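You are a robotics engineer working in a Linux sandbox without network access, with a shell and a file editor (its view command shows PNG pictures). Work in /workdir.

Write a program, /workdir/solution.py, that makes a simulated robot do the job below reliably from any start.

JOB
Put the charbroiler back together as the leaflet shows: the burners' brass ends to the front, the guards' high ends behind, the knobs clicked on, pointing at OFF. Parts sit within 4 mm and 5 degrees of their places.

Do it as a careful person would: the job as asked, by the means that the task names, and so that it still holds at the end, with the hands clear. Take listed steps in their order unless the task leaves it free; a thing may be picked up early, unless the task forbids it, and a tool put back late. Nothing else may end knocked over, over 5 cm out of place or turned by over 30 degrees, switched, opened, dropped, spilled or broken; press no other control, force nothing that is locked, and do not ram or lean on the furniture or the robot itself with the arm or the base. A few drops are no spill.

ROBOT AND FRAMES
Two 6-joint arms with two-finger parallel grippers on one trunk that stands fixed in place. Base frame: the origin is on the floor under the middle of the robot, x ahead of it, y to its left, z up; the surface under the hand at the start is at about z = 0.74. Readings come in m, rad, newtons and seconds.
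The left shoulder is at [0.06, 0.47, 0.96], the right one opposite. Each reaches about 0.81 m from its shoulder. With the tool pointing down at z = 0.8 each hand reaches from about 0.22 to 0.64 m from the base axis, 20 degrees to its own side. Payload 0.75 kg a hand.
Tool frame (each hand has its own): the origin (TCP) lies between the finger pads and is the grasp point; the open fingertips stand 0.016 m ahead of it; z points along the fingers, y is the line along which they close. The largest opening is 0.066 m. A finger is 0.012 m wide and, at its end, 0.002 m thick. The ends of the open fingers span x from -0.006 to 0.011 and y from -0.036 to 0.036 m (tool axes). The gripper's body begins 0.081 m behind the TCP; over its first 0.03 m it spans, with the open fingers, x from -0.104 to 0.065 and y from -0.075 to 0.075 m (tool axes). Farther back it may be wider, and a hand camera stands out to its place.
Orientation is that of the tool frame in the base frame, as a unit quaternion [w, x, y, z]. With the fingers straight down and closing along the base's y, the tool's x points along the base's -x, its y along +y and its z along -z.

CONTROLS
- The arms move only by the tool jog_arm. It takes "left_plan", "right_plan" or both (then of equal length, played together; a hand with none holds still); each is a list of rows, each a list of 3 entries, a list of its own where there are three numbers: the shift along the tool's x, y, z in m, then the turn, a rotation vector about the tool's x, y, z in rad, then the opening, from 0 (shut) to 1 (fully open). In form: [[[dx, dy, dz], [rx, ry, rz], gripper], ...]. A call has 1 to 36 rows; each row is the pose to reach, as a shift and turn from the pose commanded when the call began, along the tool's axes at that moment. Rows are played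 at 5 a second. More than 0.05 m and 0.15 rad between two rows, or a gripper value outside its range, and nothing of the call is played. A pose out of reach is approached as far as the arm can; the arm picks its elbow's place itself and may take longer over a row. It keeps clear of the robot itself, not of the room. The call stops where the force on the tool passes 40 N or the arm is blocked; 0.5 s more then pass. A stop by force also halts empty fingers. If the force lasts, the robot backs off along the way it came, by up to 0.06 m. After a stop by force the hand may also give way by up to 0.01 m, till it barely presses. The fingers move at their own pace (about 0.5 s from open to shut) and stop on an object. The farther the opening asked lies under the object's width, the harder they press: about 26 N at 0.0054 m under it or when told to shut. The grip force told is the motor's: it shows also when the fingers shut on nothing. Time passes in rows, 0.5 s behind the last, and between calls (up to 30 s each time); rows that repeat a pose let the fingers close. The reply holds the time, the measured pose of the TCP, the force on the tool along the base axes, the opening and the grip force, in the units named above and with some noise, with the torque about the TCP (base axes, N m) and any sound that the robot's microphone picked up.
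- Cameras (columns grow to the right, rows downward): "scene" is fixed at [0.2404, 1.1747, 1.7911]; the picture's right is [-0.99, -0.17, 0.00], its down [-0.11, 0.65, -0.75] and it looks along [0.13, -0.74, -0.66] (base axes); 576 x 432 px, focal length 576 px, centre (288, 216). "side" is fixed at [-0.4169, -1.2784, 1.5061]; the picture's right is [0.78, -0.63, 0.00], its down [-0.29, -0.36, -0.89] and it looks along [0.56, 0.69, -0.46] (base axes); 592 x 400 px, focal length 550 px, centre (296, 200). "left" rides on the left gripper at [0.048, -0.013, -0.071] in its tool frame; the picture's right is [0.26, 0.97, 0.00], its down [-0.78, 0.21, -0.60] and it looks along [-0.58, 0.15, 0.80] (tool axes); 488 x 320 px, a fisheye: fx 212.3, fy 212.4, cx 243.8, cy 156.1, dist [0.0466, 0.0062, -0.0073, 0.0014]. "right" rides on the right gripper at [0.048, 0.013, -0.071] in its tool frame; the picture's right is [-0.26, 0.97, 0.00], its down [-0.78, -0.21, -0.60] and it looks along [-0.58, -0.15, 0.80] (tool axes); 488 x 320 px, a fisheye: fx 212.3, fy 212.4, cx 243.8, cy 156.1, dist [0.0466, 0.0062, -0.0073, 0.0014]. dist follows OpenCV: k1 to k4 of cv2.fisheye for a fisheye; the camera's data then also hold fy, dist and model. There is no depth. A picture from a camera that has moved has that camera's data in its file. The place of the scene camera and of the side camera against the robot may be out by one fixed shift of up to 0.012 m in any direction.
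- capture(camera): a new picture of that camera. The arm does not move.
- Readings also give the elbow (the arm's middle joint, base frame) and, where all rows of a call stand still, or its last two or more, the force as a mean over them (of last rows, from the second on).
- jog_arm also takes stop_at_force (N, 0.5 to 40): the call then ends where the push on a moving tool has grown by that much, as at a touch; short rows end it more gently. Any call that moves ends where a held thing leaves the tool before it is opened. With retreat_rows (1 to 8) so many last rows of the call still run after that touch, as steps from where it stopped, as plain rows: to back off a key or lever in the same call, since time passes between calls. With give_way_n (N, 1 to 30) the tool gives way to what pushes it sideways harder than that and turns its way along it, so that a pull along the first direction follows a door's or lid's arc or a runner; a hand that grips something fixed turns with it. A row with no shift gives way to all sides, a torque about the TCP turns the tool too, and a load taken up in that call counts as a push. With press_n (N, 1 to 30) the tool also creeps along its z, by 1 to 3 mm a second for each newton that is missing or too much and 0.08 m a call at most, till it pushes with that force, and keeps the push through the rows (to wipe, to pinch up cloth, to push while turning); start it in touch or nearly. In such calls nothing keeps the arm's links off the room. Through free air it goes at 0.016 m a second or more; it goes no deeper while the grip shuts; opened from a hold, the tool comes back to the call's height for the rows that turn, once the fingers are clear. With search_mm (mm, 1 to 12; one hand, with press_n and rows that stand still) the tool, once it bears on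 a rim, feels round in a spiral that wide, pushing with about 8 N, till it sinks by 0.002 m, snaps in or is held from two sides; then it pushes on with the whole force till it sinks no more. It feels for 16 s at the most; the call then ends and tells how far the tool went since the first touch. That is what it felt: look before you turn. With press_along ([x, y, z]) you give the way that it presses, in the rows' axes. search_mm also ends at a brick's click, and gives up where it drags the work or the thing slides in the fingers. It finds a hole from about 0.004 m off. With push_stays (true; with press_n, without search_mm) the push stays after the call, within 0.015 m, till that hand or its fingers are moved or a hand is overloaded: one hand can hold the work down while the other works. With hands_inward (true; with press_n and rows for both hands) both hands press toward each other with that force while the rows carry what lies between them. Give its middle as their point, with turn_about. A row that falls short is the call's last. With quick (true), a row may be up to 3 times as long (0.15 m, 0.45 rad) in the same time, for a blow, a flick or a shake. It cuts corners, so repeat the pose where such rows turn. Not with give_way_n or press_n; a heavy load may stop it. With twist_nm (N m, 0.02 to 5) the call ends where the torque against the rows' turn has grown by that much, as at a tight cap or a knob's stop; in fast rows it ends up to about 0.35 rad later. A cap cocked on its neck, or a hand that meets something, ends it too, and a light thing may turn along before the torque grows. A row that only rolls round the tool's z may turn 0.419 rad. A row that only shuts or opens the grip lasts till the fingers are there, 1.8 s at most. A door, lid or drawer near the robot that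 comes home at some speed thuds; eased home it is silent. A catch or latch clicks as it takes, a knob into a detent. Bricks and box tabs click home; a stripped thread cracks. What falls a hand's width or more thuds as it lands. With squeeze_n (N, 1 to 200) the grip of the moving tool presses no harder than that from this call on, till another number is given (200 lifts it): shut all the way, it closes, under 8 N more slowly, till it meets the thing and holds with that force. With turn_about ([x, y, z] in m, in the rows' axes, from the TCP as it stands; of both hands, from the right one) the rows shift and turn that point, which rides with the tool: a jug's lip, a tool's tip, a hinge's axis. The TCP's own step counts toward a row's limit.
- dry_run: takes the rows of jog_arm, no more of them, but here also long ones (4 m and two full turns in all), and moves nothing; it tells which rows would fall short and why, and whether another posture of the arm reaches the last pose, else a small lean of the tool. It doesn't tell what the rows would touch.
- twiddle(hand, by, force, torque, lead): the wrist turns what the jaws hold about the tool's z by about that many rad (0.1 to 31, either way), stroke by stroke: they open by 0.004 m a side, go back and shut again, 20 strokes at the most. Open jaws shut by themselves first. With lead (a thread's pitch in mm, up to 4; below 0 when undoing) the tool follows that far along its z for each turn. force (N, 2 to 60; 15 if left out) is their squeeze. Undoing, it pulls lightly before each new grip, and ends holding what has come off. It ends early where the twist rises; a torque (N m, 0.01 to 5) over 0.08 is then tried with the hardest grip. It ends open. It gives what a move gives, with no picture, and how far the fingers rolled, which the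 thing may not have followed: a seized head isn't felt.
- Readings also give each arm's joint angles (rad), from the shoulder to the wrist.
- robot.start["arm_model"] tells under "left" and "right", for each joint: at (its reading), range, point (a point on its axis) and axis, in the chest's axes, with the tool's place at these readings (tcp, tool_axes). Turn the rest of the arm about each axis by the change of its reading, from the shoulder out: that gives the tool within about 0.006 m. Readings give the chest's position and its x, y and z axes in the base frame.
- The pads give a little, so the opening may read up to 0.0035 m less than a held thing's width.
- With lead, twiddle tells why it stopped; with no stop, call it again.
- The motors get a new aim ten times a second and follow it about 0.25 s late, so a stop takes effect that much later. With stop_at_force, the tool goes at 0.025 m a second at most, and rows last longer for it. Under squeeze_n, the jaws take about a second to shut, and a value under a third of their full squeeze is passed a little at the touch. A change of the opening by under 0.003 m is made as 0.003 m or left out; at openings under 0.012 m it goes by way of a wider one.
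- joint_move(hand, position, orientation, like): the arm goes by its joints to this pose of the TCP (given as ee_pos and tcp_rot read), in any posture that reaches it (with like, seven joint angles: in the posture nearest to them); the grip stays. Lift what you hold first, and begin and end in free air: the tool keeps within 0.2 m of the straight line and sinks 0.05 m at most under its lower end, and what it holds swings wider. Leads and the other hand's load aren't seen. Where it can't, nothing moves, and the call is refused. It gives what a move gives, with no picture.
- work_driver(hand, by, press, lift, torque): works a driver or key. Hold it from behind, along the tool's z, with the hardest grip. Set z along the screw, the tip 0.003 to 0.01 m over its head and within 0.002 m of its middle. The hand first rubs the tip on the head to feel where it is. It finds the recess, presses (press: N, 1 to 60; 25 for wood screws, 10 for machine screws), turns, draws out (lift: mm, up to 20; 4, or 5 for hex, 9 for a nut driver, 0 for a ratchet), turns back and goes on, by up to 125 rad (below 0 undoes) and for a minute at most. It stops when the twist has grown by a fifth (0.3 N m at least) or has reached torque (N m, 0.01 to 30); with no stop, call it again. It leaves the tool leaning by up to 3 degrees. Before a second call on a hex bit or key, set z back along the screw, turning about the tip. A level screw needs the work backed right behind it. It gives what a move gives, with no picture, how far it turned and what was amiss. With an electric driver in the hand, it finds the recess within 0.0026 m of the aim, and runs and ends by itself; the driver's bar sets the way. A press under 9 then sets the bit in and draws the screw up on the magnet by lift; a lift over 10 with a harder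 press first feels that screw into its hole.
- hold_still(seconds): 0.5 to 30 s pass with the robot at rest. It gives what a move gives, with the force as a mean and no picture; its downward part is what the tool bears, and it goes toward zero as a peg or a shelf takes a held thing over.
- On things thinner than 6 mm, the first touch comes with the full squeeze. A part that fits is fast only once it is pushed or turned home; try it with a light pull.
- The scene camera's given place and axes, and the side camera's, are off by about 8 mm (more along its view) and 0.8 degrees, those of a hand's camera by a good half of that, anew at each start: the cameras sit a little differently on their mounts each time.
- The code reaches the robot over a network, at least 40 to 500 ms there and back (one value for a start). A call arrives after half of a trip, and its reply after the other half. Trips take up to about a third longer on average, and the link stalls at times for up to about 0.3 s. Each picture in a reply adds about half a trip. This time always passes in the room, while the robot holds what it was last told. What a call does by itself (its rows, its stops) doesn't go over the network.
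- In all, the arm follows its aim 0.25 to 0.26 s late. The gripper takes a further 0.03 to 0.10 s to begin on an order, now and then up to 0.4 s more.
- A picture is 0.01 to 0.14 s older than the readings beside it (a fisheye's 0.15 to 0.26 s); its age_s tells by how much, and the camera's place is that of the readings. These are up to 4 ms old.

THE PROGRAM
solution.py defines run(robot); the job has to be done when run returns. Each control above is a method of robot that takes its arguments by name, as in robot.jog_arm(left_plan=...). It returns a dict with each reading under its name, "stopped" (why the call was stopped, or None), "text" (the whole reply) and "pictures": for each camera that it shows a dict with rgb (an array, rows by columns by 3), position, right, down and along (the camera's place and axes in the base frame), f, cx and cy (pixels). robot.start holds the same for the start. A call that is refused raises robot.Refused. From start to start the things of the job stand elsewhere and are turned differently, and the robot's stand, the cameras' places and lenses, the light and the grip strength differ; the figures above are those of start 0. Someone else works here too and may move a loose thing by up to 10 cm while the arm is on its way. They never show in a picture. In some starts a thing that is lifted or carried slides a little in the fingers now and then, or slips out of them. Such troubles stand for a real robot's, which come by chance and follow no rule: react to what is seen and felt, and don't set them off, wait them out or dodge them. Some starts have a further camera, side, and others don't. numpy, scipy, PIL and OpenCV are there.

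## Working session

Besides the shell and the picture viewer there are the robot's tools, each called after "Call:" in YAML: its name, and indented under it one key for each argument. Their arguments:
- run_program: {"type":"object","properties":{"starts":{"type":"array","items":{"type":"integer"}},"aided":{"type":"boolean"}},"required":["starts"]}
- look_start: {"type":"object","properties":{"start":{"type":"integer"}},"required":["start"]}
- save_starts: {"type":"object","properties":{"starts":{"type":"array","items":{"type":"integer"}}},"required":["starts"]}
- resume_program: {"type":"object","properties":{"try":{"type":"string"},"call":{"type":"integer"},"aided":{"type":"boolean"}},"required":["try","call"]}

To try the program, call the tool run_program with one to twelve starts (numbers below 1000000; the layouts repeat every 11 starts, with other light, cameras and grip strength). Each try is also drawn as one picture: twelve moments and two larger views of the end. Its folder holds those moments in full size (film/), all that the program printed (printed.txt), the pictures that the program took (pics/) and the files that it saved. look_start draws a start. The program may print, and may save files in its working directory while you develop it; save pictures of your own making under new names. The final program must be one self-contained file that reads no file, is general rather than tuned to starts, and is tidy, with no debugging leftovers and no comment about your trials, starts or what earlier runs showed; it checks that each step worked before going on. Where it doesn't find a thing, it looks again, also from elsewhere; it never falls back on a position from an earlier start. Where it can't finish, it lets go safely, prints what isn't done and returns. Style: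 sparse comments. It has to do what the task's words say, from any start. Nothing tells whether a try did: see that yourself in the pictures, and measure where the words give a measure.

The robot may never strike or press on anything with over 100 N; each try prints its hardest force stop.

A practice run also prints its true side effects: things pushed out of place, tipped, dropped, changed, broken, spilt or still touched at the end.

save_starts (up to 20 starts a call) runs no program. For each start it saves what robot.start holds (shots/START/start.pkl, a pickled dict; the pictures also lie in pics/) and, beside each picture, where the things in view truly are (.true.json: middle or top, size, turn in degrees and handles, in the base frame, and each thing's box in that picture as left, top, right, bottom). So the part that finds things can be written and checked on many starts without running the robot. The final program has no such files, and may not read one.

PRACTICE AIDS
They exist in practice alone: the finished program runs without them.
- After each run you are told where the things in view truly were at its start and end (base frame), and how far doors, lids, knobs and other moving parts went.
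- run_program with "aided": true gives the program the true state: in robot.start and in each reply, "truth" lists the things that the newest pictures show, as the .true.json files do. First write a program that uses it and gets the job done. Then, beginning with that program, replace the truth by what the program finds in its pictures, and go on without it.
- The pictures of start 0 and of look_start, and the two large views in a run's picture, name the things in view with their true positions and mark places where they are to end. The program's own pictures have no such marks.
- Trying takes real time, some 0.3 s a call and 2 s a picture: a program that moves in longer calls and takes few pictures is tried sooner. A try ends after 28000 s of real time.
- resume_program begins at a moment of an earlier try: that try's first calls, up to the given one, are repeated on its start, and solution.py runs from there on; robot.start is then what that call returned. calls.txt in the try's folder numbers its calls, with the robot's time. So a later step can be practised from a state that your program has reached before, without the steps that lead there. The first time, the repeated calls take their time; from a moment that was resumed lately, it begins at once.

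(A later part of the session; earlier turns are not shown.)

```bash
cd /workdir && wc -l src/*.py && cat src/a_geom.py src/b_shapes.py
```

```text
  169 src/a_geom.py
  121 src/b_shapes.py
  215 src/c_vision.py
  101 src/d_search.py
  247 src/e_arm.py
  190 src/f_bench.py
 1043 total
"""Reassembles the charbroiler: burners, radiants, grates, guards, trough, knobs."""
import itertools

import cv2
import numpy as np
from scipy.ndimage import gaussian_filter1d
from scipy.spatial import ConvexHull
from scipy.spatial.transform import Rotation

MM = 0.001
DEG = np.pi / 180
TABLE = 0.74
HANDS = ('left', 'right')
norm = np.linalg.norm


# ---------------------------------------------------------------- rigid motions

def rot(v):
    return cv2.Rodrigues(np.asarray(v, float))[0]


def rx(a):
    c, s = np.cos(a), np.sin(a)
    return np.array([[1, 0, 0], [0, c, -s], [0, s, c]])


def ry(a):
    c, s = np.cos(a), np.sin(a)
    return np.array([[c, 0, s], [0, 1, 0], [-s, 0, c]])


def rz(a):
    c, s = np.cos(a), np.sin(a)
    return np.array([[c, -s, 0], [s, c, 0], [0, 0, 1]])


def frame(p=(0, 0, 0), R=np.eye(3)):
    T = np.eye(4)
    T[:3, :3], T[:3, 3] = R, p
    return T


def inv(T):
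    return frame(-T[:3, :3].T @ T[:3, 3], T[:3, :3].T)


def flat(x, y, yaw, z=TABLE):
    return frame((x, y, z), rz(yaw))


def shifted(T, d):
    return frame(T[:3, 3] + d, T[:3, :3])


def twist(d):
    return frame(d[:3], rot(d[3:]))


def untwist(T):
    return np.r_[T[:3, 3], Rotation.from_matrix(T[:3, :3]).as_rotvec()]


def adjoint(T):
    R, (x, y, z) = T[:3, :3], T[:3, 3]
    return np.block([[R, np.array([[0, -z, y], [z, 0, -x], [-y, x, 0]]) @ R], [np.zeros((3, 3)), R]])


def carry(T, P):
    return P @ T[:3, :3].T + T[:3, 3]


def unit(v):
    return v / np.maximum(norm(v, axis=-1, keepdims=True), 1e-12)


def yaw_of(T):
    return np.arctan2(T[1, 0], T[0, 0])


def wrap(a):
    return (a + np.pi) % (2 * np.pi) - np.pi


def spread(shift, turn):
    """Covariance of a twist from standard deviations in mm and degrees."""
    return np.diag(np.r_[np.broadcast_to(shift, 3) * MM, np.broadcast_to(turn, 3) * DEG] ** 2)


# ---------------------------------------------------------------- solid models (given in mm)

def box(x0, x1, y0, y1, z0, z1):
    return np.array(list(itertools.product((x0, x1), (y0, y1), (z0, z1))), float)


def prism(axis, a, b, outline):
    return np.array([np.insert(np.array(p, float), axis, c) for c in (a, b) for p in outline])


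def circle(u, v, r, n=20):
    return [(u + r * np.cos(a), v + r * np.sin(a)) for a in (np.arange(n) + 0.5) * 2 * np.pi / n]


class Shape:
    """Convex solids, each with a tone, and points along the edges that a picture may show."""
    CREASE, HOLLOW, ROUND, MARK = range(4)

    def __init__(self, solids, marks=(), step=2 * MM, outline_only=False):
        self.outline_only = outline_only
        self.corners = np.vstack([v for v, _ in solids] + [m[0] for m in marks]) * MM
        self.low, self.high = self.corners.min(0), self.corners.max(0)
        self.bounds = np.array([[v.min(0), v.max(0)] for v, _ in solids]) * MM
        self.tones = [tone for _, tone in solids]
        planes, edges, first = [], [], 0
        for v, tone in solids:
            hull = ConvexHull(v * MM)
            eq = hull.equations
            planes.append(eq[np.unique(eq.round(4) + 0.0, axis=0, return_index=True)[1]])
            for f, others in enumerate(hull.neighbors):
                for g in others[others > f]:
                    bend = eq[f, :3] @ eq[g, :3]
                    if bend < 0.999:
                        a, b = np.intersect1d(hull.simplices[f], hull.simplices[g]) + first
                        edges.append((a, b, eq[f, :3], eq[g, :3], self.ROUND if bend > 0.9 else self.CREASE, tone))
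            first += len(v)
        for v, tone in marks:
            for k in range(len(v)):
                out = unit(np.cross(v[(k + 1) % len(v)] - v[k], (0, 0, 1)))
                edges.append((first + k, first + (k + 1) % len(v), out, np.array([0, 0, 1.]), self.MARK, tone))
            first += len(v)
        self.planes = np.vstack(planes)
        self.starts = np.cumsum([0] + [len(p) for p in planes[:-1]])
        a, b, n1, n2, kind, tone = (np.array(c) for c in zip(*edges))
        count = np.maximum(norm(self.corners[b] - self.corners[a], axis=1) // step, 1).astype(int)
        e = np.repeat(np.arange(len(a)), count)
        share = np.concatenate([(np.arange(n) + 0.5) / n for n in count])
        P = self.corners[a[e]] + share[:, None] * (self.corners[b[e]] - self.corners[a[e]])
        out, side = unit(n1 + n2)[e], unit(n1 - n2)[e]
        beyond, one, two = (self.depth(P + 0.4 * MM * d) < 0 for d in (out, side, -side))
        kind = kind[e]
        mark, hollow = kind == self.MARK, beyond & (one != two) & (kind == self.CREASE)
        keep = mark | hollow | ~(beyond | one | two) | ((kind == self.ROUND) & ~beyond)
        kind[hollow] = self.HOLLOW
        out = np.where(hollow[:, None], np.where(one[:, None], -side, side), out)
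        self.edge, self.share, self.ends = e[keep], share[keep], (a[e][keep], b[e][keep])
        self.P, self.out, self.kind, self.tone = P[keep], out[keep], kind[keep], tone[e][keep]
        self.n1, self.n2 = n1[e][keep], n2[e][keep]
        self.T = unit(self.corners[self.ends[1]] - self.corners[self.ends[0]])

    def depth(self, P):
        """How far points lie outside the nearest face plane; below zero inside."""
        return np.maximum.reduceat(P @ self.planes[:, :3].T + self.planes[:, 3], self.starts, 1).min(1)

    def distance(self, P):
        gap = np.maximum(self.bounds[:, 0] - P[:, None], P[:, None] - self.bounds[:, 1])
        boxed = np.where((gap > 0).any(2), norm(np.maximum(gap, 0), axis=2), -1)
        faced = np.maximum.reduceat(P @ self.planes[:, :3].T + self.planes[:, 3], self.starts, 1)
        return np.maximum(boxed, faced).min(1)

    def crossed(self, P, eye):
        """Whether the sight line through each point meets a solid before it, and behind it."""
        height = (P @ self.planes[:, :3].T + self.planes[:, 3]).astype(np.float32)
        rate = ((eye - P) @ self.planes[:, :3].T).astype(np.float32)
        rate[np.abs(rate) < 1e-9] = 1e-9
        t = -height / rate
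        enter = np.maximum.reduceat(np.where(rate < 0, t, -np.inf), self.starts, 1)
        leave = np.minimum.reduceat(np.where(rate > 0, t, np.inf), self.starts, 1)
        hit = enter < leave
        return (hit & (leave > 0) & (enter < 1)).any(1), (hit & (leave <= 0)).any(1)


# ---------------------------------------------------------------- the charbroiler, its parts and the hand
# The body's frame lies on the table under the firebox with x to the back. A part's frame lies
# under its middle, with x along it (to the back when it is in place).

PITCH, INNER, OUTER, LEDGE, STEM, WALL_TOP = 100.5, 151.2, 166.4, 79.5, -232.2, 157.7
STEPS = ((85.5, 49.3), (101.8, 81.6), (113.0, 115.5), (123.9, 127.6), (135.2, 0))
SIDES, ROWS = (-1, 1), (-PITCH, 0, PITCH)


def body_shape():
    under, end, plate, panel = 12.3, 135.2, -140.9, -191.2
    solids = [box(-85.5, 85.5, -INNER, INNER, under, 29.8), box(end, 136.5, -172.7, 172.7, under, 229.8),
              box(plate, -end, -OUTER, OUTER, under, 99.8), box(panel, plate, -OUTER, OUTER, under, 59.7),
              box(-260.8, panel, -OUTER, OUTER, under, LEDGE)]
    for s in SIDES:
        solids += [box(-end, end, s * INNER, s * OUTER, under, WALL_TOP),
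                   box(panel, plate, s * 102.5, s * OUTER, 59.7, LEDGE),
                   box(plate, -end, s * INNER, s * OUTER, 99.8, 169.8)]
        solids += [box(s * x, s * far, -INNER, INNER, under, z) for (x, z), (far, _) in zip(STEPS, STEPS[1:])]
        for y, t in itertools.product(ROWS, SIDES):
            solids += [box(s * 86.4, s * 101.8, y + t * 13.7, y + t * 21.2, 49.3, 59.7),
                       box(s * 103.5, s * 113.0, y + t * 27.8, y + t * 35.4, 81.6, 88.1)]
    solids += [prism(2, LEDGE, 90.3, circle(STEM, y, 3.5, 16)) for y in ROWS]
    return Shape([(v, 'steel') for v in solids])


def patch(x0, x1, y, z):
    return np.array([(x0, -y, z), (x1, -y, z), (x1, y, z), (x0, y, z)])


def burner_shape():
    return Shape([(box(-100, -51.1, -11.3, 11.3, 0, 23), 'brass'), (box(80.9, 100, -11.3, 11.3, 0, 23), 'iron'),
                  (prism(0, -51.1, 80.9, circle(0, 12, 11.7)), 'iron')], [(patch(-88.5, -64.3, 6, 23), 'iron')])


def radiant_shape():
    return Shape([(prism(0, -111, 111, [(0, 26.9), (-26.1, 11.4), (-26.1, 0), (26.1, 0), (26.1, 11.4)]), 'copper')])


def grate_shape():
    bar = np.array([(9.8, 1.8), (20.3, 1.8), (20.3, 20.6), (18.5, 23.5), (11.6, 23.5), (9.8, 20.6)])
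    solids = [prism(0, -122, 122, bar * (s, 1)) for s in SIDES] + [box(-4, 4, -9.8, 9.8, 1.2, 8)]
    return Shape([(v, 'iron') for v in solids + [box(s * 110.9, s * 122, -28.8, 28.8, 0, 10) for s in SIDES]])


def guard_shape():
    end = 133.5
    solids = [box(-end, end, s * 12, s * 10.5, 0, 13.9) for s in SIDES] + [box(-end, end, -12, 12, 13.9, 15.4)]
    solids += [prism(1, -1.1, 1.1, [(-end, 15.4), (end, 15.4), (end, 82.2), (28.9, 82.2), (-end, 34.7)])]
    return Shape([(v, 'steel') for v in solids])


def trough_shape():
    rims = ((19.8, 0), (21.0, 40.2))
    solids = [prism(0, -97.7, 97.7, [(s * (w - k), z) for k in (0, 1) for w, z in rims]) for s in SIDES]
    solids += [prism(0, s * 97.7, s * 98.7, [(t * (w - 1), z) for t in SIDES for w, z in rims]) for s in SIDES]
    return Shape([(v, 'steel') for v in solids + [box(-97.7, 97.7, -18.8, 18.8, 0, 3)]])


def knob_shape():
    disc = np.array([(*p, z) for r, z in ((18.8, 0), (17.0, 14.9)) for p in circle(0, 0, r, 24)])
    return Shape([(disc, 'iron'), (box(-16.4, 16.4, -5.4, 5.4, 14.9, 30.6), 'iron')],
                 [(patch(1, 15.5, 1.6, 30.6), 'white')], step=MM)


def finger_solids(side, opening=0.0):
    """One finger in the tool's frame, in mm."""
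    layers = ((15.0, -0.9, 9.0, 0.0, 2.1), (-40.0, -20.8, 19.8, 5.54, 26.4), (-57.5, -27.1, 19.8, 7.3, 28.0))
    wedge = np.array([(x, y, z) for z, x0, x1, y0, y1 in layers for x in (x0, x1) for y in (y0, y1)])
    solids = wedge, prism(1, 7.8, 26.6, circle(18.1, -50.5, 9.8, 24)), box(-18.3, 22.5, 7.8, 28.5, -81, -57.5)
    return [((v + (0, opening / 2, 0)) * (1, side, 1), 'iron') for v in solids]


def thinned(P, cell):
    return P[np.unique(np.floor(P / cell).astype(int), axis=0, return_index=True)[1]]


def skin(x0, x1, y0, y1, z0, z1, step=11):
    """Points on the faces of a box, in metres."""
    axes = [np.linspace(a, b, int((b - a) / step) + 2) for a, b in ((x0, x1), (y0, y1), (z0, z1))]
    P = np.array(list(itertools.product(*axes)))
    return P[((P == (x0, y0, z0)) | (P == (x1, y1, z1))).any(1)] * MM


class Kind:
    """A sort of part. From guide above its seat it is guided in; tilts are how far it may be rolled
    when it is taken or put; shelf is where it can be left on the body's ledge for the other hand."""

    def __init__(self, name, shape, seats, guide, reversible, tilts, shelf):
        self.name, self.shape, self.guide, self.shelf = name, shape, guide * MM, shelf * MM
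        self.seats = [frame(np.array(p) * MM, rz(yaw * DEG)) for *p, yaw in seats]
        self.turns = [frame(R=rz(a)) for a in ((0, np.pi) if reversible else (0,))]
        self.tilts = sorted({s * t * DEG for s in SIDES for t in tilts})
        self.points = thinned(shape.P, 7 * MM)


BODY = body_shape()
BURNER = Kind('burner', burner_shape(), [(0, y, 49.3, 0) for y in ROWS], 33, False, (0,), -210)
RADIANT = Kind('radiant', radiant_shape(), [(0, y, 81.6, 0) for y in ROWS], 35, True, (0, 4, 7), -196)
GRATE = Kind('grate', grate_shape(), [(0, y, 115.5, 0) for y in (-121, 121, -61, 61, 0)], 13, True, (0, 7, 12), -196)
GUARD = Kind('guard', guard_shape(), [(0, s * 158.8, WALL_TOP - 13.9, 0) for s in SIDES], 27, False, (0,), -210)
TROUGH = Kind('trough', trough_shape(), [(-166, 0, 59.7, 90)], 21, True, (0, 6, 11, 17), -204)
KNOB = Kind('knob', knob_shape(), [(STEM, y, LEDGE, 0) for y in ROWS], 12, False, (0,), -222)
KINDS = BURNER, RADIANT, GRATE, GUARD, TROUGH, KNOB

BODY_BLOCKS = [skin(-261, -141, -167, 167, 0, 80, 40), skin(-141, 136, -167, 167, 0, 158, 40),
               skin(135, 137, -173, 173, 0, 230, 40)]

FULL_OPENING = 0.066
FINGERTIP = np.array([4, 0, 15]) * MM
OPEN_FINGERS = Shape(finger_solids(-1, 66) + finger_solids(1, 66), step=0.5 * MM, outline_only=True)
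FINGER = Shape(finger_solids(1))
FINGER_POINTS = thinned(FINGER.P, 5 * MM)
PALM_POINTS = thinned(np.vstack([skin(-30, 30, -75, 75, -115, -81), skin(-104, -30, -23, 23, -145, -100),
                                 skin(35, 65, -30, 30, -95, -65), skin(-38, 38, -38, 38, -200, -115, 25)]), 9 * MM)


def fingers_at(opening, points=FINGER_POINTS):
    return [(points + (0, opening / 2, 0)) * (1, s, 1) for s in SIDES]
```

```bash
cd /workdir && cat src/c_vision.py src/d_search.py
```

```text
# ---------------------------------------------------------------- fitting models to pictures

class Picture:
    def __init__(self, data):
        self.rgb = data['rgb'].astype(np.float32)
        self.grey = self.rgb.mean(2)
        self.focal = np.array([data['f'], data.get('fy', data['f'])])
        self.centre = np.array([data['cx'], data['cy']])
        self.dist = data['dist'] if data.get('model') == 'fisheye' else None
        axes = Rotation.from_matrix(np.array([data['right'], data['down'], data['along']]).T).as_matrix()
        self.pose = frame(data['position'], axes)
        self.free = np.zeros(self.grey.shape, np.uint8)
        self.free[2:-2, 2:-2] = 1
        if self.dist is not None:
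            v, u = np.indices(self.grey.shape)
            self.free[np.hypot(u - self.centre[0], v - self.centre[1]) > 0.485 * self.grey.shape[1]] = 0
        fine = np.abs(self.grey - cv2.GaussianBlur(self.grey, (0, 0), 1.5))
        self.layers = None
        self.noise = 1.5 * np.median(fine[self.free > 0]) + 0.2

    def project(self, P):
        if self.dist is None:
            return P[..., :2] / np.maximum(P[..., 2:], 1e-3) * self.focal + self.centre
        r = np.maximum(np.hypot(P[..., 0], P[..., 1]), 1e-9)
        a = np.minimum(np.arctan2(r, P[..., 2]), 1.5)
        k, a2 = self.dist, a * a
        scale = a * (1 + a2 * (k[0] + a2 * (k[1] + a2 * (k[2] + a2 * k[3])))) / r
        return P[..., :2] * scale[..., None] * self.focal + self.centre

    def tones(self):
        """Per pixel: log brightness, and how dark and how warm it is beside the pale table."""
        if self.layers is None:
            smooth = cv2.GaussianBlur(self.rgb, (0, 0), 0.7) + 4
            grey = smooth.mean(2)
            hue = (smooth[..., 0] - smooth[..., 2]) / grey
            seen = self.free > 0
            pale = np.percentile(grey[seen], 70)
            neutral = np.median(hue[seen & (grey > pale)])
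            dark = np.clip((0.6 - grey / pale) / 0.25, 0, 1)
            warm = np.clip((hue - neutral - 0.08) / 0.15, 0, 1) * np.clip((grey / pale - 0.2) / 0.1, 0, 1)
            warm = np.maximum(warm, np.clip((grey - 240) / 12, 0, 1))
            self.layers = np.dstack([np.log(grey), dark * (1 - warm), warm]).astype(np.float32)
        return self.layers

    def hide(self, P, margin):
        """Takes what lies behind points (in the camera's frame) out of the picture."""
        outline = cv2.convexHull(np.clip(self.project(P), -2000, 2000).astype(np.int32))
        cv2.fillConvexPoly(self.free, outline, 0)
        cv2.polylines(self.free, [outline], True, 0, 2 * margin)

    def read(self, layer, uv):
        grid = uv.reshape(-1, uv.shape[-2], 2).astype(np.float32)
        values = cv2.remap(layer, grid, None, cv2.INTER_LINEAR, borderMode=cv2.BORDER_REPLICATE)
        return values.reshape(uv.shape[:-1] + layer.shape[2:])

    def shows(self, uv):
        u, v = np.clip(np.rint(uv), 0, np.array(self.free.shape[::-1]) - 1).astype(int).reshape(-1, 2).T
        return self.free[v, u].reshape(uv.shape[:-1]) > 0


class Edges:
    """The edges of a shape that a picture should show at pose T (shape to camera)."""

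    def __init__(self, pic, shape, T, others=(), backlit=False, spacing=3.0):
        self.pic, self.shape = pic, shape
        eye = inv(T)[:3, 3]
        uv = pic.project(carry(T, shape.P))
        sight = eye - shape.P
        one, two = (shape.n1 * sight).sum(1) > 0, (shape.n2 * sight).sum(1) > 0
        facing = np.select([shape.kind == shape.ROUND, shape.kind == shape.MARK], [one != two, two], one | two)
        i = np.flatnonzero(facing & pic.shows(uv))
        cells = np.c_[shape.edge[i], uv[i] // spacing].astype(np.int64) @ (1 << 24, 1 << 12, 1)
        i = i[np.sort(np.unique(cells, return_index=True)[1])]
        lifted = shape.P[i] + shape.out[i] * 0.4 * MM
        hidden, backed = shape.crossed(lifted, eye) if len(i) else (np.zeros(0, bool),) * 2
        for other, pose in others:
            if len(i):
                into = inv(pose) @ T
                before, behind = other.crossed(carry(into, lifted), inv(pose)[:3, 3])
                hidden, backed = hidden | before, backed | behind
        rim = (one != two)[i] & ~backed & np.isin(shape.kind[i], (shape.CREASE, shape.ROUND))
        keep = ~hidden & (rim | (not shape.outline_only))
        self.index, self.rim = i[keep], rim[keep]
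        i = self.index
        kind, tone = shape.kind[i], shape.tone[i]
        self.sign = np.where(kind == shape.MARK, np.where(tone == 'white', -1, 1), self.rim & (tone == 'iron') & backlit)
        self.outward = np.where((kind == shape.MARK)[:, None], shape.n1[i], shape.out[i])
        self.edge = np.unique(shape.edge[i], return_inverse=True)[1]
        self.place(T)

    def __len__(self):
        return len(self.index)

    def place(self, T):
        P, R = self.shape.P[self.index], T[:3, :3]
        X = carry(T, P)
        self.uv = self.pic.project(X)
        slope = (self.pic.project(X[:, None] + 1e-5 * R.T) - self.uv[:, None]) / 1e-5
        self.along = unit(np.einsum('nk,nkc->nc', self.shape.T[self.index], slope))
        across = self.along[:, ::-1] * (1, -1)
        flip = np.einsum('nk,nkc,nc->n', self.outward, slope, across) < 0
        self.across = np.where(flip[:, None], -across, across)
        g = np.einsum('nkc,nc->nk', slope, self.across)
        self.J = np.c_[g, np.cross(P, g)]

    def evidence(self, reach, step):
        """Edge strength across each point, for offsets from -reach to reach pixels."""
        pad = int(round(3 / step))
        offsets = np.arange(-int(reach / step) - pad, int(reach / step) + pad + 1) * step
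        line = self.uv[:, None] + self.across[:, None] * offsets[:, None]
        band = line[:, None] + self.along[:, None, None] * np.arange(-3, 3.1, 1.5)[:, None, None]
        values = self.pic.read(self.pic.rgb, band).mean(1)
        first = gaussian_filter1d(values, 0.8 / step, axis=1, order=1) / step
        second = gaussian_filter1d(values - values.mean(1, keepdims=True), 1.0 / step, axis=1, order=2) / step ** 2
        strength = np.sqrt((first ** 2 + 1.5 * second ** 2).mean(2))
        signed = np.maximum(first.mean(2) * self.sign[:, None], 0)
        level = gaussian_filter1d(values.mean(2), 2 / step, axis=1)
        floor = 0.35 * self.pic.noise + 0.008 * level
        strength = np.where(self.sign[:, None] != 0, signed, strength)
        floor = np.where(self.sign[:, None] != 0, floor + 0.04 * level, floor)
        inner = slice(pad, -pad)
        return offsets[inner], strength[:, inner], floor[:, inner], self.pic.shows(line)[:, inner]

    def match(self, window):
        """Offset of the likeliest edge near each point, and how clear it is (0 to 1)."""
        d, s, floor, shown = self.evidence(2.5 * window + 0.5, 0.5)
        peak = (s[:, 1:-1] >= s[:, :-2]) & (s[:, 1:-1] > s[:, 2:]) & shown[:, 1:-1]
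        clear = (s ** 2 / (s ** 2 + 4 * floor ** 2))[:, 1:-1] * peak
        k = (clear * np.sqrt(s[:, 1:-1]) * np.exp(-0.5 * (d[1:-1] / window) ** 2)).argmax(1)
        n = np.arange(len(k))
        a, b, c = s[n, k], s[n, k + 1], s[n, k + 2]
        return d[k + 1] + np.clip(0.25 * (c - a) / np.maximum(2 * b - a - c, 1e-6), -0.25, 0.25), clear[n, k]

    def weights(self, offset, clear, window):
        """Inverse variances; the points of one edge share its error."""
        w = clear / (1 + (offset / window) ** 2) ** 2
        bias = 0.25 ** 2 + (0.2 * MM * norm(self.J[:, :3], axis=1)) ** 2
        return w / (0.7 ** 2 + np.bincount(self.edge, clear)[self.edge] * bias / 2)

    def search(self, cov, rng, tries):
        """Twists within the covariance that lay the edges best on those of the picture."""
        root = np.linalg.cholesky(cov + 1e-14 * np.eye(6))
        A = self.J @ root
        reach = int(np.clip(3 * np.percentile(norm(A, axis=1), 80), 5, 45))
        _, s, floor, shown = self.evidence(reach, 1.0)
        table = s ** 2 / (s ** 2 + 9 * floor ** 2) * np.clip(s / gaussian_filter1d(s + 1e-3, 2.5, axis=1), 0, 1.6)
        table = (table - gaussian_filter1d(table, 6, axis=1)) * shown
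        weight = 1 / np.sqrt(1 + np.bincount(self.edge)[self.edge] / 8)
        table = np.pad(table * weight[:, None], ((0, 0), (1, 1))).astype(np.float32)
        pick = rng.permutation(len(A))[:400]
        A, table = A[pick].astype(np.float32), table[pick]
        rows = np.arange(len(A)) * table.shape[1]
        gain = 60 / weight[pick].sum()
        sharp = A.T @ A / len(A)
        z = (rng.standard_normal((tries, 6)) * 1.2).astype(np.float32)
        z[0] = 0
        for blur, keep in ((2.5, 60), (1.6, 40), (1.0, 20), (0.6, 10), (0.6, 10)):
            soft = gaussian_filter1d(table, blur, axis=1).ravel() * max(blur, 1)
            columns = np.clip(z @ A.T + (reach + 1.5), 0, 2 * reach + 2).astype(np.int32)
            score = gain * soft[columns + rows].sum(1) - 0.5 * (z ** 2).sum(1)
            order = np.argsort(-score)
            best = []
            while len(order) and len(best) < keep:
                best.append(z[order[0]])
                gap = z[order] - best[-1]
                order = order[((gap @ sharp) * gap).sum(1) > (0.8 * blur) ** 2]
            best = np.array(best)
            jitter = np.linalg.cholesky(np.linalg.inv(sharp / (0.45 * blur) ** 2 + 2 * np.eye(6)))
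            z = np.vstack([best] * 60)
            z[len(best):] += rng.standard_normal((len(z) - len(best), 6)) @ jitter.T
        return best @ root.T


class Fit:
    """Pose of a shape in the camera's frame, from a guess with a covariance in the shape's own axes."""

    def __init__(self, pic, shape, guess, cov, others=(), backlit=False, tries=3000, runs=2):
        self.pose, self.cov, self.info = guess, cov, np.zeros((6, 6))
        self.count = self.support = self.rim_support = 0
        self.surprise, self.merit = 0.0, -np.inf
        self.pull = np.zeros(6)
        edges = Edges(pic, shape, guess, others, backlit)
        if len(edges) < 12:
            return
        starts = edges.search(cov, np.random.default_rng(0), tries)[:runs] if tries else np.zeros((1, 6))
        prior = np.linalg.inv(cov + 1e-14 * np.eye(6))
        for start in starts:
            T = guess @ twist(start)
            edges = Edges(pic, shape, T, others, backlit)
            if len(edges) < 12:
                continue
            for window in (2.0, 1.4, 1.0, 1.0):
                offset, clear = edges.match(window)
                away = untwist(inv(guess) @ T)
                step = np.zeros(6)
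                for _ in range(4):
                    w = edges.weights(offset - edges.J @ step, clear, window)
                    info = edges.J.T @ (edges.J * w[:, None])
                    step = np.linalg.solve(info + prior, edges.J.T @ (w * offset) - prior @ away)
                T = T @ twist(step)
                left = offset - edges.J @ step
                edges.place(T)
            away = untwist(inv(guess) @ T)
            hit = clear * np.exp(-0.5 * (left / 0.8) ** 2)
            share = 1 / np.sqrt(1 + np.bincount(edges.edge)[edges.edge] / 8)
            support = hit @ share / share.sum()
            merit = 80 * support - 0.5 * away @ prior @ away
            if merit > self.merit:
                self.pose, self.info, self.cov = T, info, np.linalg.inv(info + prior)
                self.count, self.support, self.merit = len(edges), support, merit
                self.rim_support = hit[edges.rim].mean() if edges.rim.any() else 0
                self.surprise, self.pull = away @ prior @ away, prior @ away
                self.edges, self.hit = edges, hit


# ---------------------------------------------------------------- searching the table

class Overhead:
    """Pictures laid onto level planes, where edges at a plane's height agree from all views."""

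    def __init__(self, views, x, y, cell=2 * MM):
        self.views, self.cell, self.levels = views, cell, {}
        self.x, self.y = np.arange(*x, cell), np.arange(*y, cell)
        self.grid = np.stack(np.meshgrid(self.x, self.y, [0.0], indexing='ij'), -1)[:, :, 0].astype(np.float32)
        self.open = np.ones(self.grid.shape[:2], np.uint8)

    def keep_to_table(self):
        _, _, dark, warm = self.level(TABLE)
        pale = cv2.morphologyEx((dark + warm < 0.3).astype(np.uint8), cv2.MORPH_OPEN, np.ones((5, 5), np.uint8))
        outlines = cv2.findContours(pale, cv2.RETR_EXTERNAL, cv2.CHAIN_APPROX_SIMPLE)[0]
        top = cv2.fillConvexPoly(0 * self.open, cv2.convexHull(max(outlines, key=cv2.contourArea)), 1)
        self.open &= cv2.erode(top, np.ones((5, 5), np.uint8))

    def blank(self, P):
        cells = np.rint((P[:, 1::-1] - (self.y[0], self.x[0])) / self.cell).astype(np.int32)
        cv2.fillConvexPoly(self.open, cv2.convexHull(cells), 0)
        cv2.polylines(self.open, [cv2.convexHull(cells)], True, 0, 3)

    def level(self, z):
        """Edge direction (doubled angle, two layers), darkness and warmth of colour at a height."""
        key = int(round(z / (1.5 * self.cell)))
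        if key not in self.levels:
            total, count = np.zeros((4,) + self.grid.shape[:2], np.float32), 1e-3
            for pic, camera in self.views:
                X = carry(inv(camera).astype(np.float32), self.grid + np.float32([0, 0, key * 1.5 * self.cell]))
                uv = pic.project(X)
                seen = cv2.erode(pic.shows(uv).astype(np.uint8), np.ones((3, 3), np.uint8)) * (X[..., 2] > 0)
                weight = (seen / (1 + (norm(X, axis=2) / pic.focal[0] / self.cell) ** 3)).astype(np.float32)
                grey, dark, warm = np.moveaxis(pic.read(pic.tones(), uv), 2, 0)
                gx, gy = np.gradient(grey)
                layers = [gx * gx - gy * gy, 2 * gx * gy, gx * gx + gy * gy]
                a, b, power = (cv2.GaussianBlur(v, (0, 0), 0.7) for v in layers)
                scale = power + 0.012 ** 2 + 0.3 * cv2.GaussianBlur(power, (0, 0), 2)
                total += np.array([a / scale, b / scale, dark, warm]) * weight
                count = count + weight
            self.levels[key] = total / (count + 0.1)
        return self.levels[key]

    def scores(self, pattern, yaw, base):
        total = np.zeros(self.grid.shape[:2], np.float32)
        rows, columns = total.shape
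        layers = {}
        for (x, y, z), angle, layer, weight in pattern:
            level = self.level(base + z)
            key = id(level), angle, layer
            if key not in layers:
                turn = np.float32(2 * (angle + yaw))
                layers[key] = self.open * (level[layer] if layer else level[0] * np.cos(turn) + level[1] * np.sin(turn))
            i, j = np.rint((rz(yaw) @ (x, y, 0))[:2] / self.cell).astype(int)
            if abs(i) < rows and abs(j) < columns:
                total[max(-i, 0):rows - max(i, 0), max(-j, 0):columns - max(j, 0)] += (
                    weight * layers[key][max(i, 0):rows + min(i, 0), max(j, 0):columns + min(j, 0)])
        return total

    def find(self, shape, yaws, count, base=TABLE):
        """The likeliest level poses of a shape, best first."""
        pattern, found = top_pattern(shape), []
        for yaw in yaws:
            score = self.scores(pattern, yaw, base)
            peaks = np.flatnonzero(score == cv2.dilate(score, np.ones((9, 9), np.uint8)))
            for k in peaks[np.argsort(-score.flat[peaks])[:count]]:
                found.append((score.flat[k], flat(*self.grid.reshape(-1, 3)[k, :2], yaw, base)))
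        ends, best = np.array([shape.low, shape.high]) * (1, 0, 0), []
        for score, T in sorted(found, key=lambda f: -f[0]):
            if all(norm(carry(T, ends) - carry(other, ends), axis=1).max() > 0.022 for _, other in best):
                best.append((score, T))
            if len(best) == count:
                break
        return best


def top_pattern(shape):
    """What marks a shape from above: (point, direction across the edge, layer, weight)."""
    rng = np.random.default_rng(0)
    P = shape.P + shape.out * 0.4 * MM
    open_above = ~shape.crossed(P, np.array([0.01, 0.01, 5.0]))[0]
    level = (np.abs(shape.T[:, 2]) < 0.5) & open_above & (shape.kind != shape.ROUND)
    across = np.round(np.arctan2(shape.T[:, 0], -shape.T[:, 1]) % np.pi, 2)
    pattern = []
    for ends, share in ((False, 0.7), (True, 0.3)):
        i = np.flatnonzero(level & ((np.abs(shape.T[:, 1]) > 0.7) == ends))
        i = rng.permutation(i)[:int(110 * share)]
        pattern += [(shape.P[k], across[k], 0, share / len(i)) for k in i]
    middle = min(shape.high[2] / 2, 0.012)
    spots = rng.uniform(shape.low - 0.014, shape.high + 0.014, (4000, 3))
    spots[:, 2] = middle
    inside = np.maximum.reduceat(spots @ shape.planes[:, :3].T + shape.planes[:, 3], shape.starts, 1) < -2 * MM
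    beside = spots[np.abs(shape.distance(spots) - 0.011) < 0.003][:24]
    for layer, tones in ((2, ('iron',)), (3, ('brass', 'copper'))):
        within = spots[inside[:, np.isin(shape.tones, tones)].any(1)][:24]
        if len(within):
            pattern += [(p, 0, layer, 0.6 / len(within)) for p in within]
            pattern += [(p, 0, layer, -0.5 / len(beside)) for p in beside]
    return pattern
```

```bash
cd /workdir && cat src/e_arm.py
```

```text
# ---------------------------------------------------------------- the arms

UPPER_ARM, ELBOW_SET, FOREARM, HAND = 0.3059, 0.196, 0.3, 0.1997
LOWEST = np.array([-2.0, -1.1, ELBOW_SET + 0.3, -2.8, 0.38, -2.85])
HIGHEST = np.array([2.0, 1.12, 2.8, 2.8, 2.05, 2.85])
FAST, SLOW = 35 * MM, 8 * MM
DOWN = np.diag([-1.0, 1.0, -1.0])
CAMERA_MOUNT = {'left': frame((0.048, -0.0128, -0.071), rot((-0.5433, -0.4199, 1.2654))),
                'right': frame((0.048, 0.0128, -0.0702), rot((-0.4481, -0.5832, 1.7606)))}


def chain(q):
    """Tool pose from the shoulder, the elbow and wrist, and the tool's twist per joint."""
    turned = rz(q[0])
    fore = turned @ ry(q[1] + q[2])
    rolled = fore @ rz(q[3])
    R = rolled @ ry(q[4]) @ rz(q[5])
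    elbow = turned @ ry(q[1] + ELBOW_SET)[:, 2] * UPPER_ARM
    wrist = elbow + fore[:, 2] * FOREARM
    axes = np.array([(0, 0, 1), turned[:, 1], turned[:, 1], fore[:, 2], rolled[:, 1], R[:, 2]])
    return frame(wrist + R[:, 2] * HAND, R), np.array([elbow, wrist]), axes


def jacobian(q):
    T, (elbow, wrist), axes = chain(q)
    levers = T[:3, 3] - np.array([0 * elbow, 0 * elbow, elbow, wrist, wrist, wrist])
    return np.c_[np.cross(axes, levers) @ T[:3, :3], axes @ T[:3, :3]].T


def unchain(T):
    """Joint angles for tool poses from the shoulder; beyond reach the elbow comes out straight."""
    x, y, z = np.moveaxis(T[..., :3, 3] - T[..., :3, 2] * HAND, -1, 0)
    pan, r = np.arctan2(y, x), np.hypot(x, y)
    bend = np.arccos(np.clip((r * r + z * z - UPPER_ARM ** 2 - FOREARM ** 2) / (2 * UPPER_ARM * FOREARM), -1, 1))
    lift = np.arctan2(r, z) - np.arctan2(FOREARM * np.sin(bend), UPPER_ARM + FOREARM * np.cos(bend))
    c, s, cf, sf = np.cos(pan), np.sin(pan), np.cos(lift + bend), np.sin(lift + bend)
    rows = np.array([[c * cf, s * cf, -sf], [-s, c, 0 * c], [c * sf, s * sf, cf]])
    W = np.moveaxis(rows, (0, 1), (-2, -1)) @ T[..., :3, :3]
    return np.stack([pan, lift - ELBOW_SET, bend + ELBOW_SET, np.arctan2(W[..., 1, 2], W[..., 0, 2]),
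                     np.arccos(np.clip(W[..., 2, 2], -1, 1)), np.arctan2(W[..., 2, 1], -W[..., 2, 0])], -1)


def allowed(q, slack=0.0):
    return ((q > LOWEST - slack) & (q < HIGHEST + slack)).all(-1)


class Play:
    """How far the joints rest from their command: sag, and friction against the last motion."""
    JERK = np.array([1.2, 2, 2.7, 3.3, 3, 3.2]) * 1e-3

    def __init__(self):
        self.values = 1e-3 * np.array([[0, 0, 2.5, 0], [14, 33, 19, 20], [-3, -10, 9, 0],
                                       [0, 0, 3, 0], [5, 0, 4.5, 0], [0, 0, 3, 0]])
        doubt = 1e-3 * np.array([[2, 3, 1, 2], [8, 15, 4, 8], [6, 15, 2.5, 4], [3, 3, 1, 1], [5, 6, 1, 1], [3, 3, 1, 1]])
        self.cov = np.array([np.diag(d ** 2) for d in doubt])
        self.side = np.zeros(6)

    @staticmethod
    def terms(q, side):
        far = UPPER_ARM * np.sin(q[1] + ELBOW_SET) + FOREARM * np.sin(q[1] + q[2]) - 0.45
        return np.c_[np.ones(6), np.full(6, far), -side, -side * far]

    def command(self, q, side):
        return q - (self.terms(q, side) * self.values).sum(1)

    def unsettle(self, milliradians):
        self.cov[:, 0, 0] += np.square(1e-3 * np.asarray(milliradians))

    def learn(self, q, command, moved):
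        h = self.terms(q, self.side)
        gain = np.einsum('jab,jb->ja', self.cov, h) * (moved & (np.abs(self.side) == 1))[:, None]
        total = (gain * h).sum(1) + self.JERK ** 2
        self.values += gain * ((q - command - (h * self.values).sum(1)) / total)[:, None]
        self.cov -= gain[:, :, None] * gain[:, None] / total[:, None, None]


class Halted(Exception):
    """A step did not go as planned."""


class Arm:
    """One arm. q holds joint readings; tool and camera give where these truly put the hand."""
    DOUBT = np.r_[25 * MM, 25 * MM, 5 * MM, np.array([0.4, 0.4, 2, 0.8, 0.8, 2.5, 2.5, 2.5]) * DEG,
                  np.full(3, 1.2 * MM), np.full(3, 0.2 * DEG)]
    SCATTER = spread(0.6, 0.17)
    SUBSETS = np.array(list(itertools.product((False, True), repeat=6)))

    def __init__(self, robot, hand):
        self.robot, self.hand = robot, hand
        self.side = 1 if hand == 'left' else -1
        self.shoulder = np.array([0.06, 0.47 * self.side, 0.96])
        self.mount = CAMERA_MOUNT[hand]
        self.errors, self.cov, self.sights = np.zeros(17), np.diag(self.DOUBT ** 2), []
        self.local = np.zeros(6)
        self.play = Play()
        self.part = self.held = None
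        self.read(robot.start)
        self.grip = 1.0
        self.command, self.adrift = self.reading, True

    def read(self, reply):
        value = lambda name: np.array(reply[f'{self.hand}_{name}'], float)
        turn = Rotation.from_quat(np.roll(value('tcp_rot'), -1)).as_matrix()
        self.reading, self.angles = frame(value('ee_pos') - self.shoulder, turn), value('joint angles')
        q = self.angles[[0, 1, 3, 4, 5, 6]] * (-self.side, 1, 1, -self.side, 1, -self.side)
        J, miss = jacobian(q)[:3], (inv(chain(q)[0]) @ self.reading)[:3, 3]
        self.q = q + J.T @ np.linalg.solve(J @ J.T + 0.1 * np.eye(3), miss)
        self.opening = float(value('gripper_width'))
        if self.part:
            self.part.pose = self.tool() @ self.held

    # where the hand truly is

    def base(self, errors):
        return frame(self.shoulder + errors[:3], rot((errors[3], errors[4], 0)))

    def modelled(self, q, errors):
        return self.base(errors) @ chain(q + errors[5:11])[0] @ self.mount @ twist(errors[11:])

    def slopes(self, q, errors):
        camera = self.modelled(q, errors)
        from_base = adjoint(inv(camera) @ self.base(errors))[:, :5]
        return np.c_[from_base, adjoint(inv(self.mount)) @ jacobian(q + errors[5:11]), np.eye(6)]

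    def camera(self, q=None):
        return self.modelled(self.q if q is None else q, self.errors) @ twist(self.local)

    def tool(self, q=None):
        return self.camera(q) @ inv(self.mount)

    def joints(self, tools):
        end = self.mount @ twist(self.errors[11:]) @ twist(self.local) @ inv(self.mount)
        return unchain(inv(self.base(self.errors)) @ tools @ inv(end)) - self.errors[5:11]

    def forearm(self, q):
        elbow, wrist = carry(self.base(self.errors), chain(q + self.errors[5:11])[1])
        return np.linspace(elbow, wrist, 9)

    def camera_cov(self):
        H = self.slopes(self.q, self.errors)
        return H @ self.cov @ H.T + self.SCATTER

    def calibrate(self, camera, info):
        """Takes in where a picture of the body has shown the camera to be."""
        noise = np.linalg.inv(info + np.linalg.inv(spread(100, 30)))
        self.sights.append((self.q, camera, np.linalg.inv(noise + self.SCATTER)))
        for _ in range(3 if len(self.sights) < 4 else 1):
            H, g = np.diag(self.DOUBT ** -2), -self.errors / self.DOUBT ** 2
            for q, seen, weight in self.sights:
                miss, J = untwist(inv(self.modelled(q, self.errors)) @ seen), self.slopes(q, self.errors)
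                trust = 1 / (1 + miss @ weight @ miss / 25) if len(self.sights) > 3 else 1
                H, g = H + trust * J.T @ weight @ J, g + trust * J.T @ weight @ miss
            self.cov = np.linalg.inv(H)
            self.errors = self.errors + self.cov @ g
        self.local = 0.8 * self.SCATTER @ weight @ untwist(inv(self.modelled(self.q, self.errors)) @ camera)

    # moving

    def anchor(self):
        """In free air, makes the commanded pose known again."""
        if self.adrift:
            goal = chain(np.clip(self.play.command(self.q, np.zeros(6)), LOWEST, HIGHEST))[0]
            turn = np.roll(Rotation.from_matrix(goal[:3, :3]).as_quat(), 1)
            try:
                reply = self.robot.joint_move(hand=self.hand, position=(goal[:3, 3] + self.shoulder).tolist(),
                                              orientation=turn.tolist(), like=self.angles.tolist())
            except self.robot.Refused:
                return
            self.read(reply)
            self.command, self.adrift = goal, bool(reply['stopped'])
            self.play.side = np.zeros(6)
            self.play.unsettle([3, 8, 8, 3, 3, 3])

    def send(self, poses, **options):
        steps = [untwist(inv(self.command) @ T).tolist() for T in poses]
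        reply = self.robot.jog_arm(**{self.hand + '_plan': [[s[:3], s[3:], self.grip] for s in steps]}, **options)
        self.command = poses[-1]
        self.read(reply)
        short = any(words in reply['text'] for words in ('out of reach', "robot's body", 'short by'))
        if reply['stopped'] or short or options:
            self.command, self.adrift = chain(self.play.command(self.q, np.zeros(6)))[0], True
            self.play.side = np.zeros(6)
            self.play.unsettle([5, 15, 10, 5, 5, 5])
        if short or reply['stopped'] and not options:
            raise Halted(f"the {self.hand} arm was stopped: {reply['stopped'] or 'out of reach'}")
        return reply

    def set_fingers(self, opening):
        self.grip = float(np.clip(opening / FULL_OPENING, 0, 1))
        self.send([self.command] * 3)

    @staticmethod
    def stride(a, b):
        """Length of a move, with turns counted as the way of a point 0.31 m out."""
        twists = np.array([jacobian(q) @ (b - a) for q in (a, (a + b) / 2, b)])
        return max(norm(twists[:, :3], axis=1).max(), 0.31 * norm(twists[:, 3:], axis=1).max(), 0.2 * np.abs(b - a).max())

    def move(self, path, pace=FAST, rest=0, free=True):
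        """Takes the joints through the given angles; in free air the arm learns its play from that."""
        last, q, side = unchain(self.command), self.q, self.play.side
        rows, travel = [], 0.0
        for goal in path:
            step = goal - q
            turned = np.clip(side + step / 1e-3, -1, 1)
            parts = int(np.ceil(self.stride(q, goal) / pace - 0.1)) or 1
            shares = np.arange(0 if pace < FAST and np.abs(turned - side)[:3].max() > 1 else 1, parts + 1) / parts
            for share in shares:
                command = np.where(step == 0, last, self.play.command(q + step * share, turned))
                command[2] = max(command[2], ELBOW_SET + 0.15)
                count = int(self.stride(last, command) / (45 * MM)) + 1
                rows += [chain(last + (command - last) * k / count)[0] for k in range(1, count + 1)]
                last = command
            q, side, travel = goal, turned, travel + norm(step)
        rows += rows[-1:] * rest
        self.play.side = side
        self.play.unsettle(np.array([0.5, 1.5, 1.5, 1, 1.2, 0.7]) * (0.5 + 3 * min(travel, 1.5)))
        self.local = self.local * np.exp(-travel ** 2)
        for first in range(0, len(rows), 36):
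            self.send(rows[first:first + 36])
        if free:
            self.play.learn(self.q, last, np.abs(step) > 1.5e-3)

    def trimmed(self, goal, point, upright):
        """Joint angles toward a tool pose; a joint stays put where moving it would do more harm than good."""
        wanted = self.joints(goal)
        if not allowed(wanted, 0.1):
            raise Halted(f'the {self.hand} arm cannot reach')
        step = wanted - self.q
        A = np.array([1, 1, upright, 0.04, 0.04, 0.1])[:, None] * adjoint(inv(frame(point)) @ goal) @ jacobian(wanted)
        best, least = self.q, np.inf
        for moving in self.SUBSETS:
            B = A[:, moving]
            change = np.zeros(6)
            change[moving] = step[moving] + np.linalg.solve(B.T @ B + 4e-4 * np.eye(moving.sum()), B.T @ A @ (step * ~moving))
            jerk = self.play.JERK * np.where(change * self.play.side > 0, 0.8, 1.1) * moving
            cost = norm(A @ (change - step)) ** 2 + norm(A * jerk) ** 2 + 4e-4 * norm(change - step) ** 2
            if cost < least:
                best, least = self.q + change, cost
        return best

    def creep(self, goal, point=None, upright=1.0, rest=0, free=True):
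        """A short exact move that brings a point of the hand or its load to where the goal has it."""
        q = self.trimmed(goal, goal[:3, 3] if point is None else point, upright)
        if (q != self.q).any():
            self.move([q], SLOW, rest, free)
```

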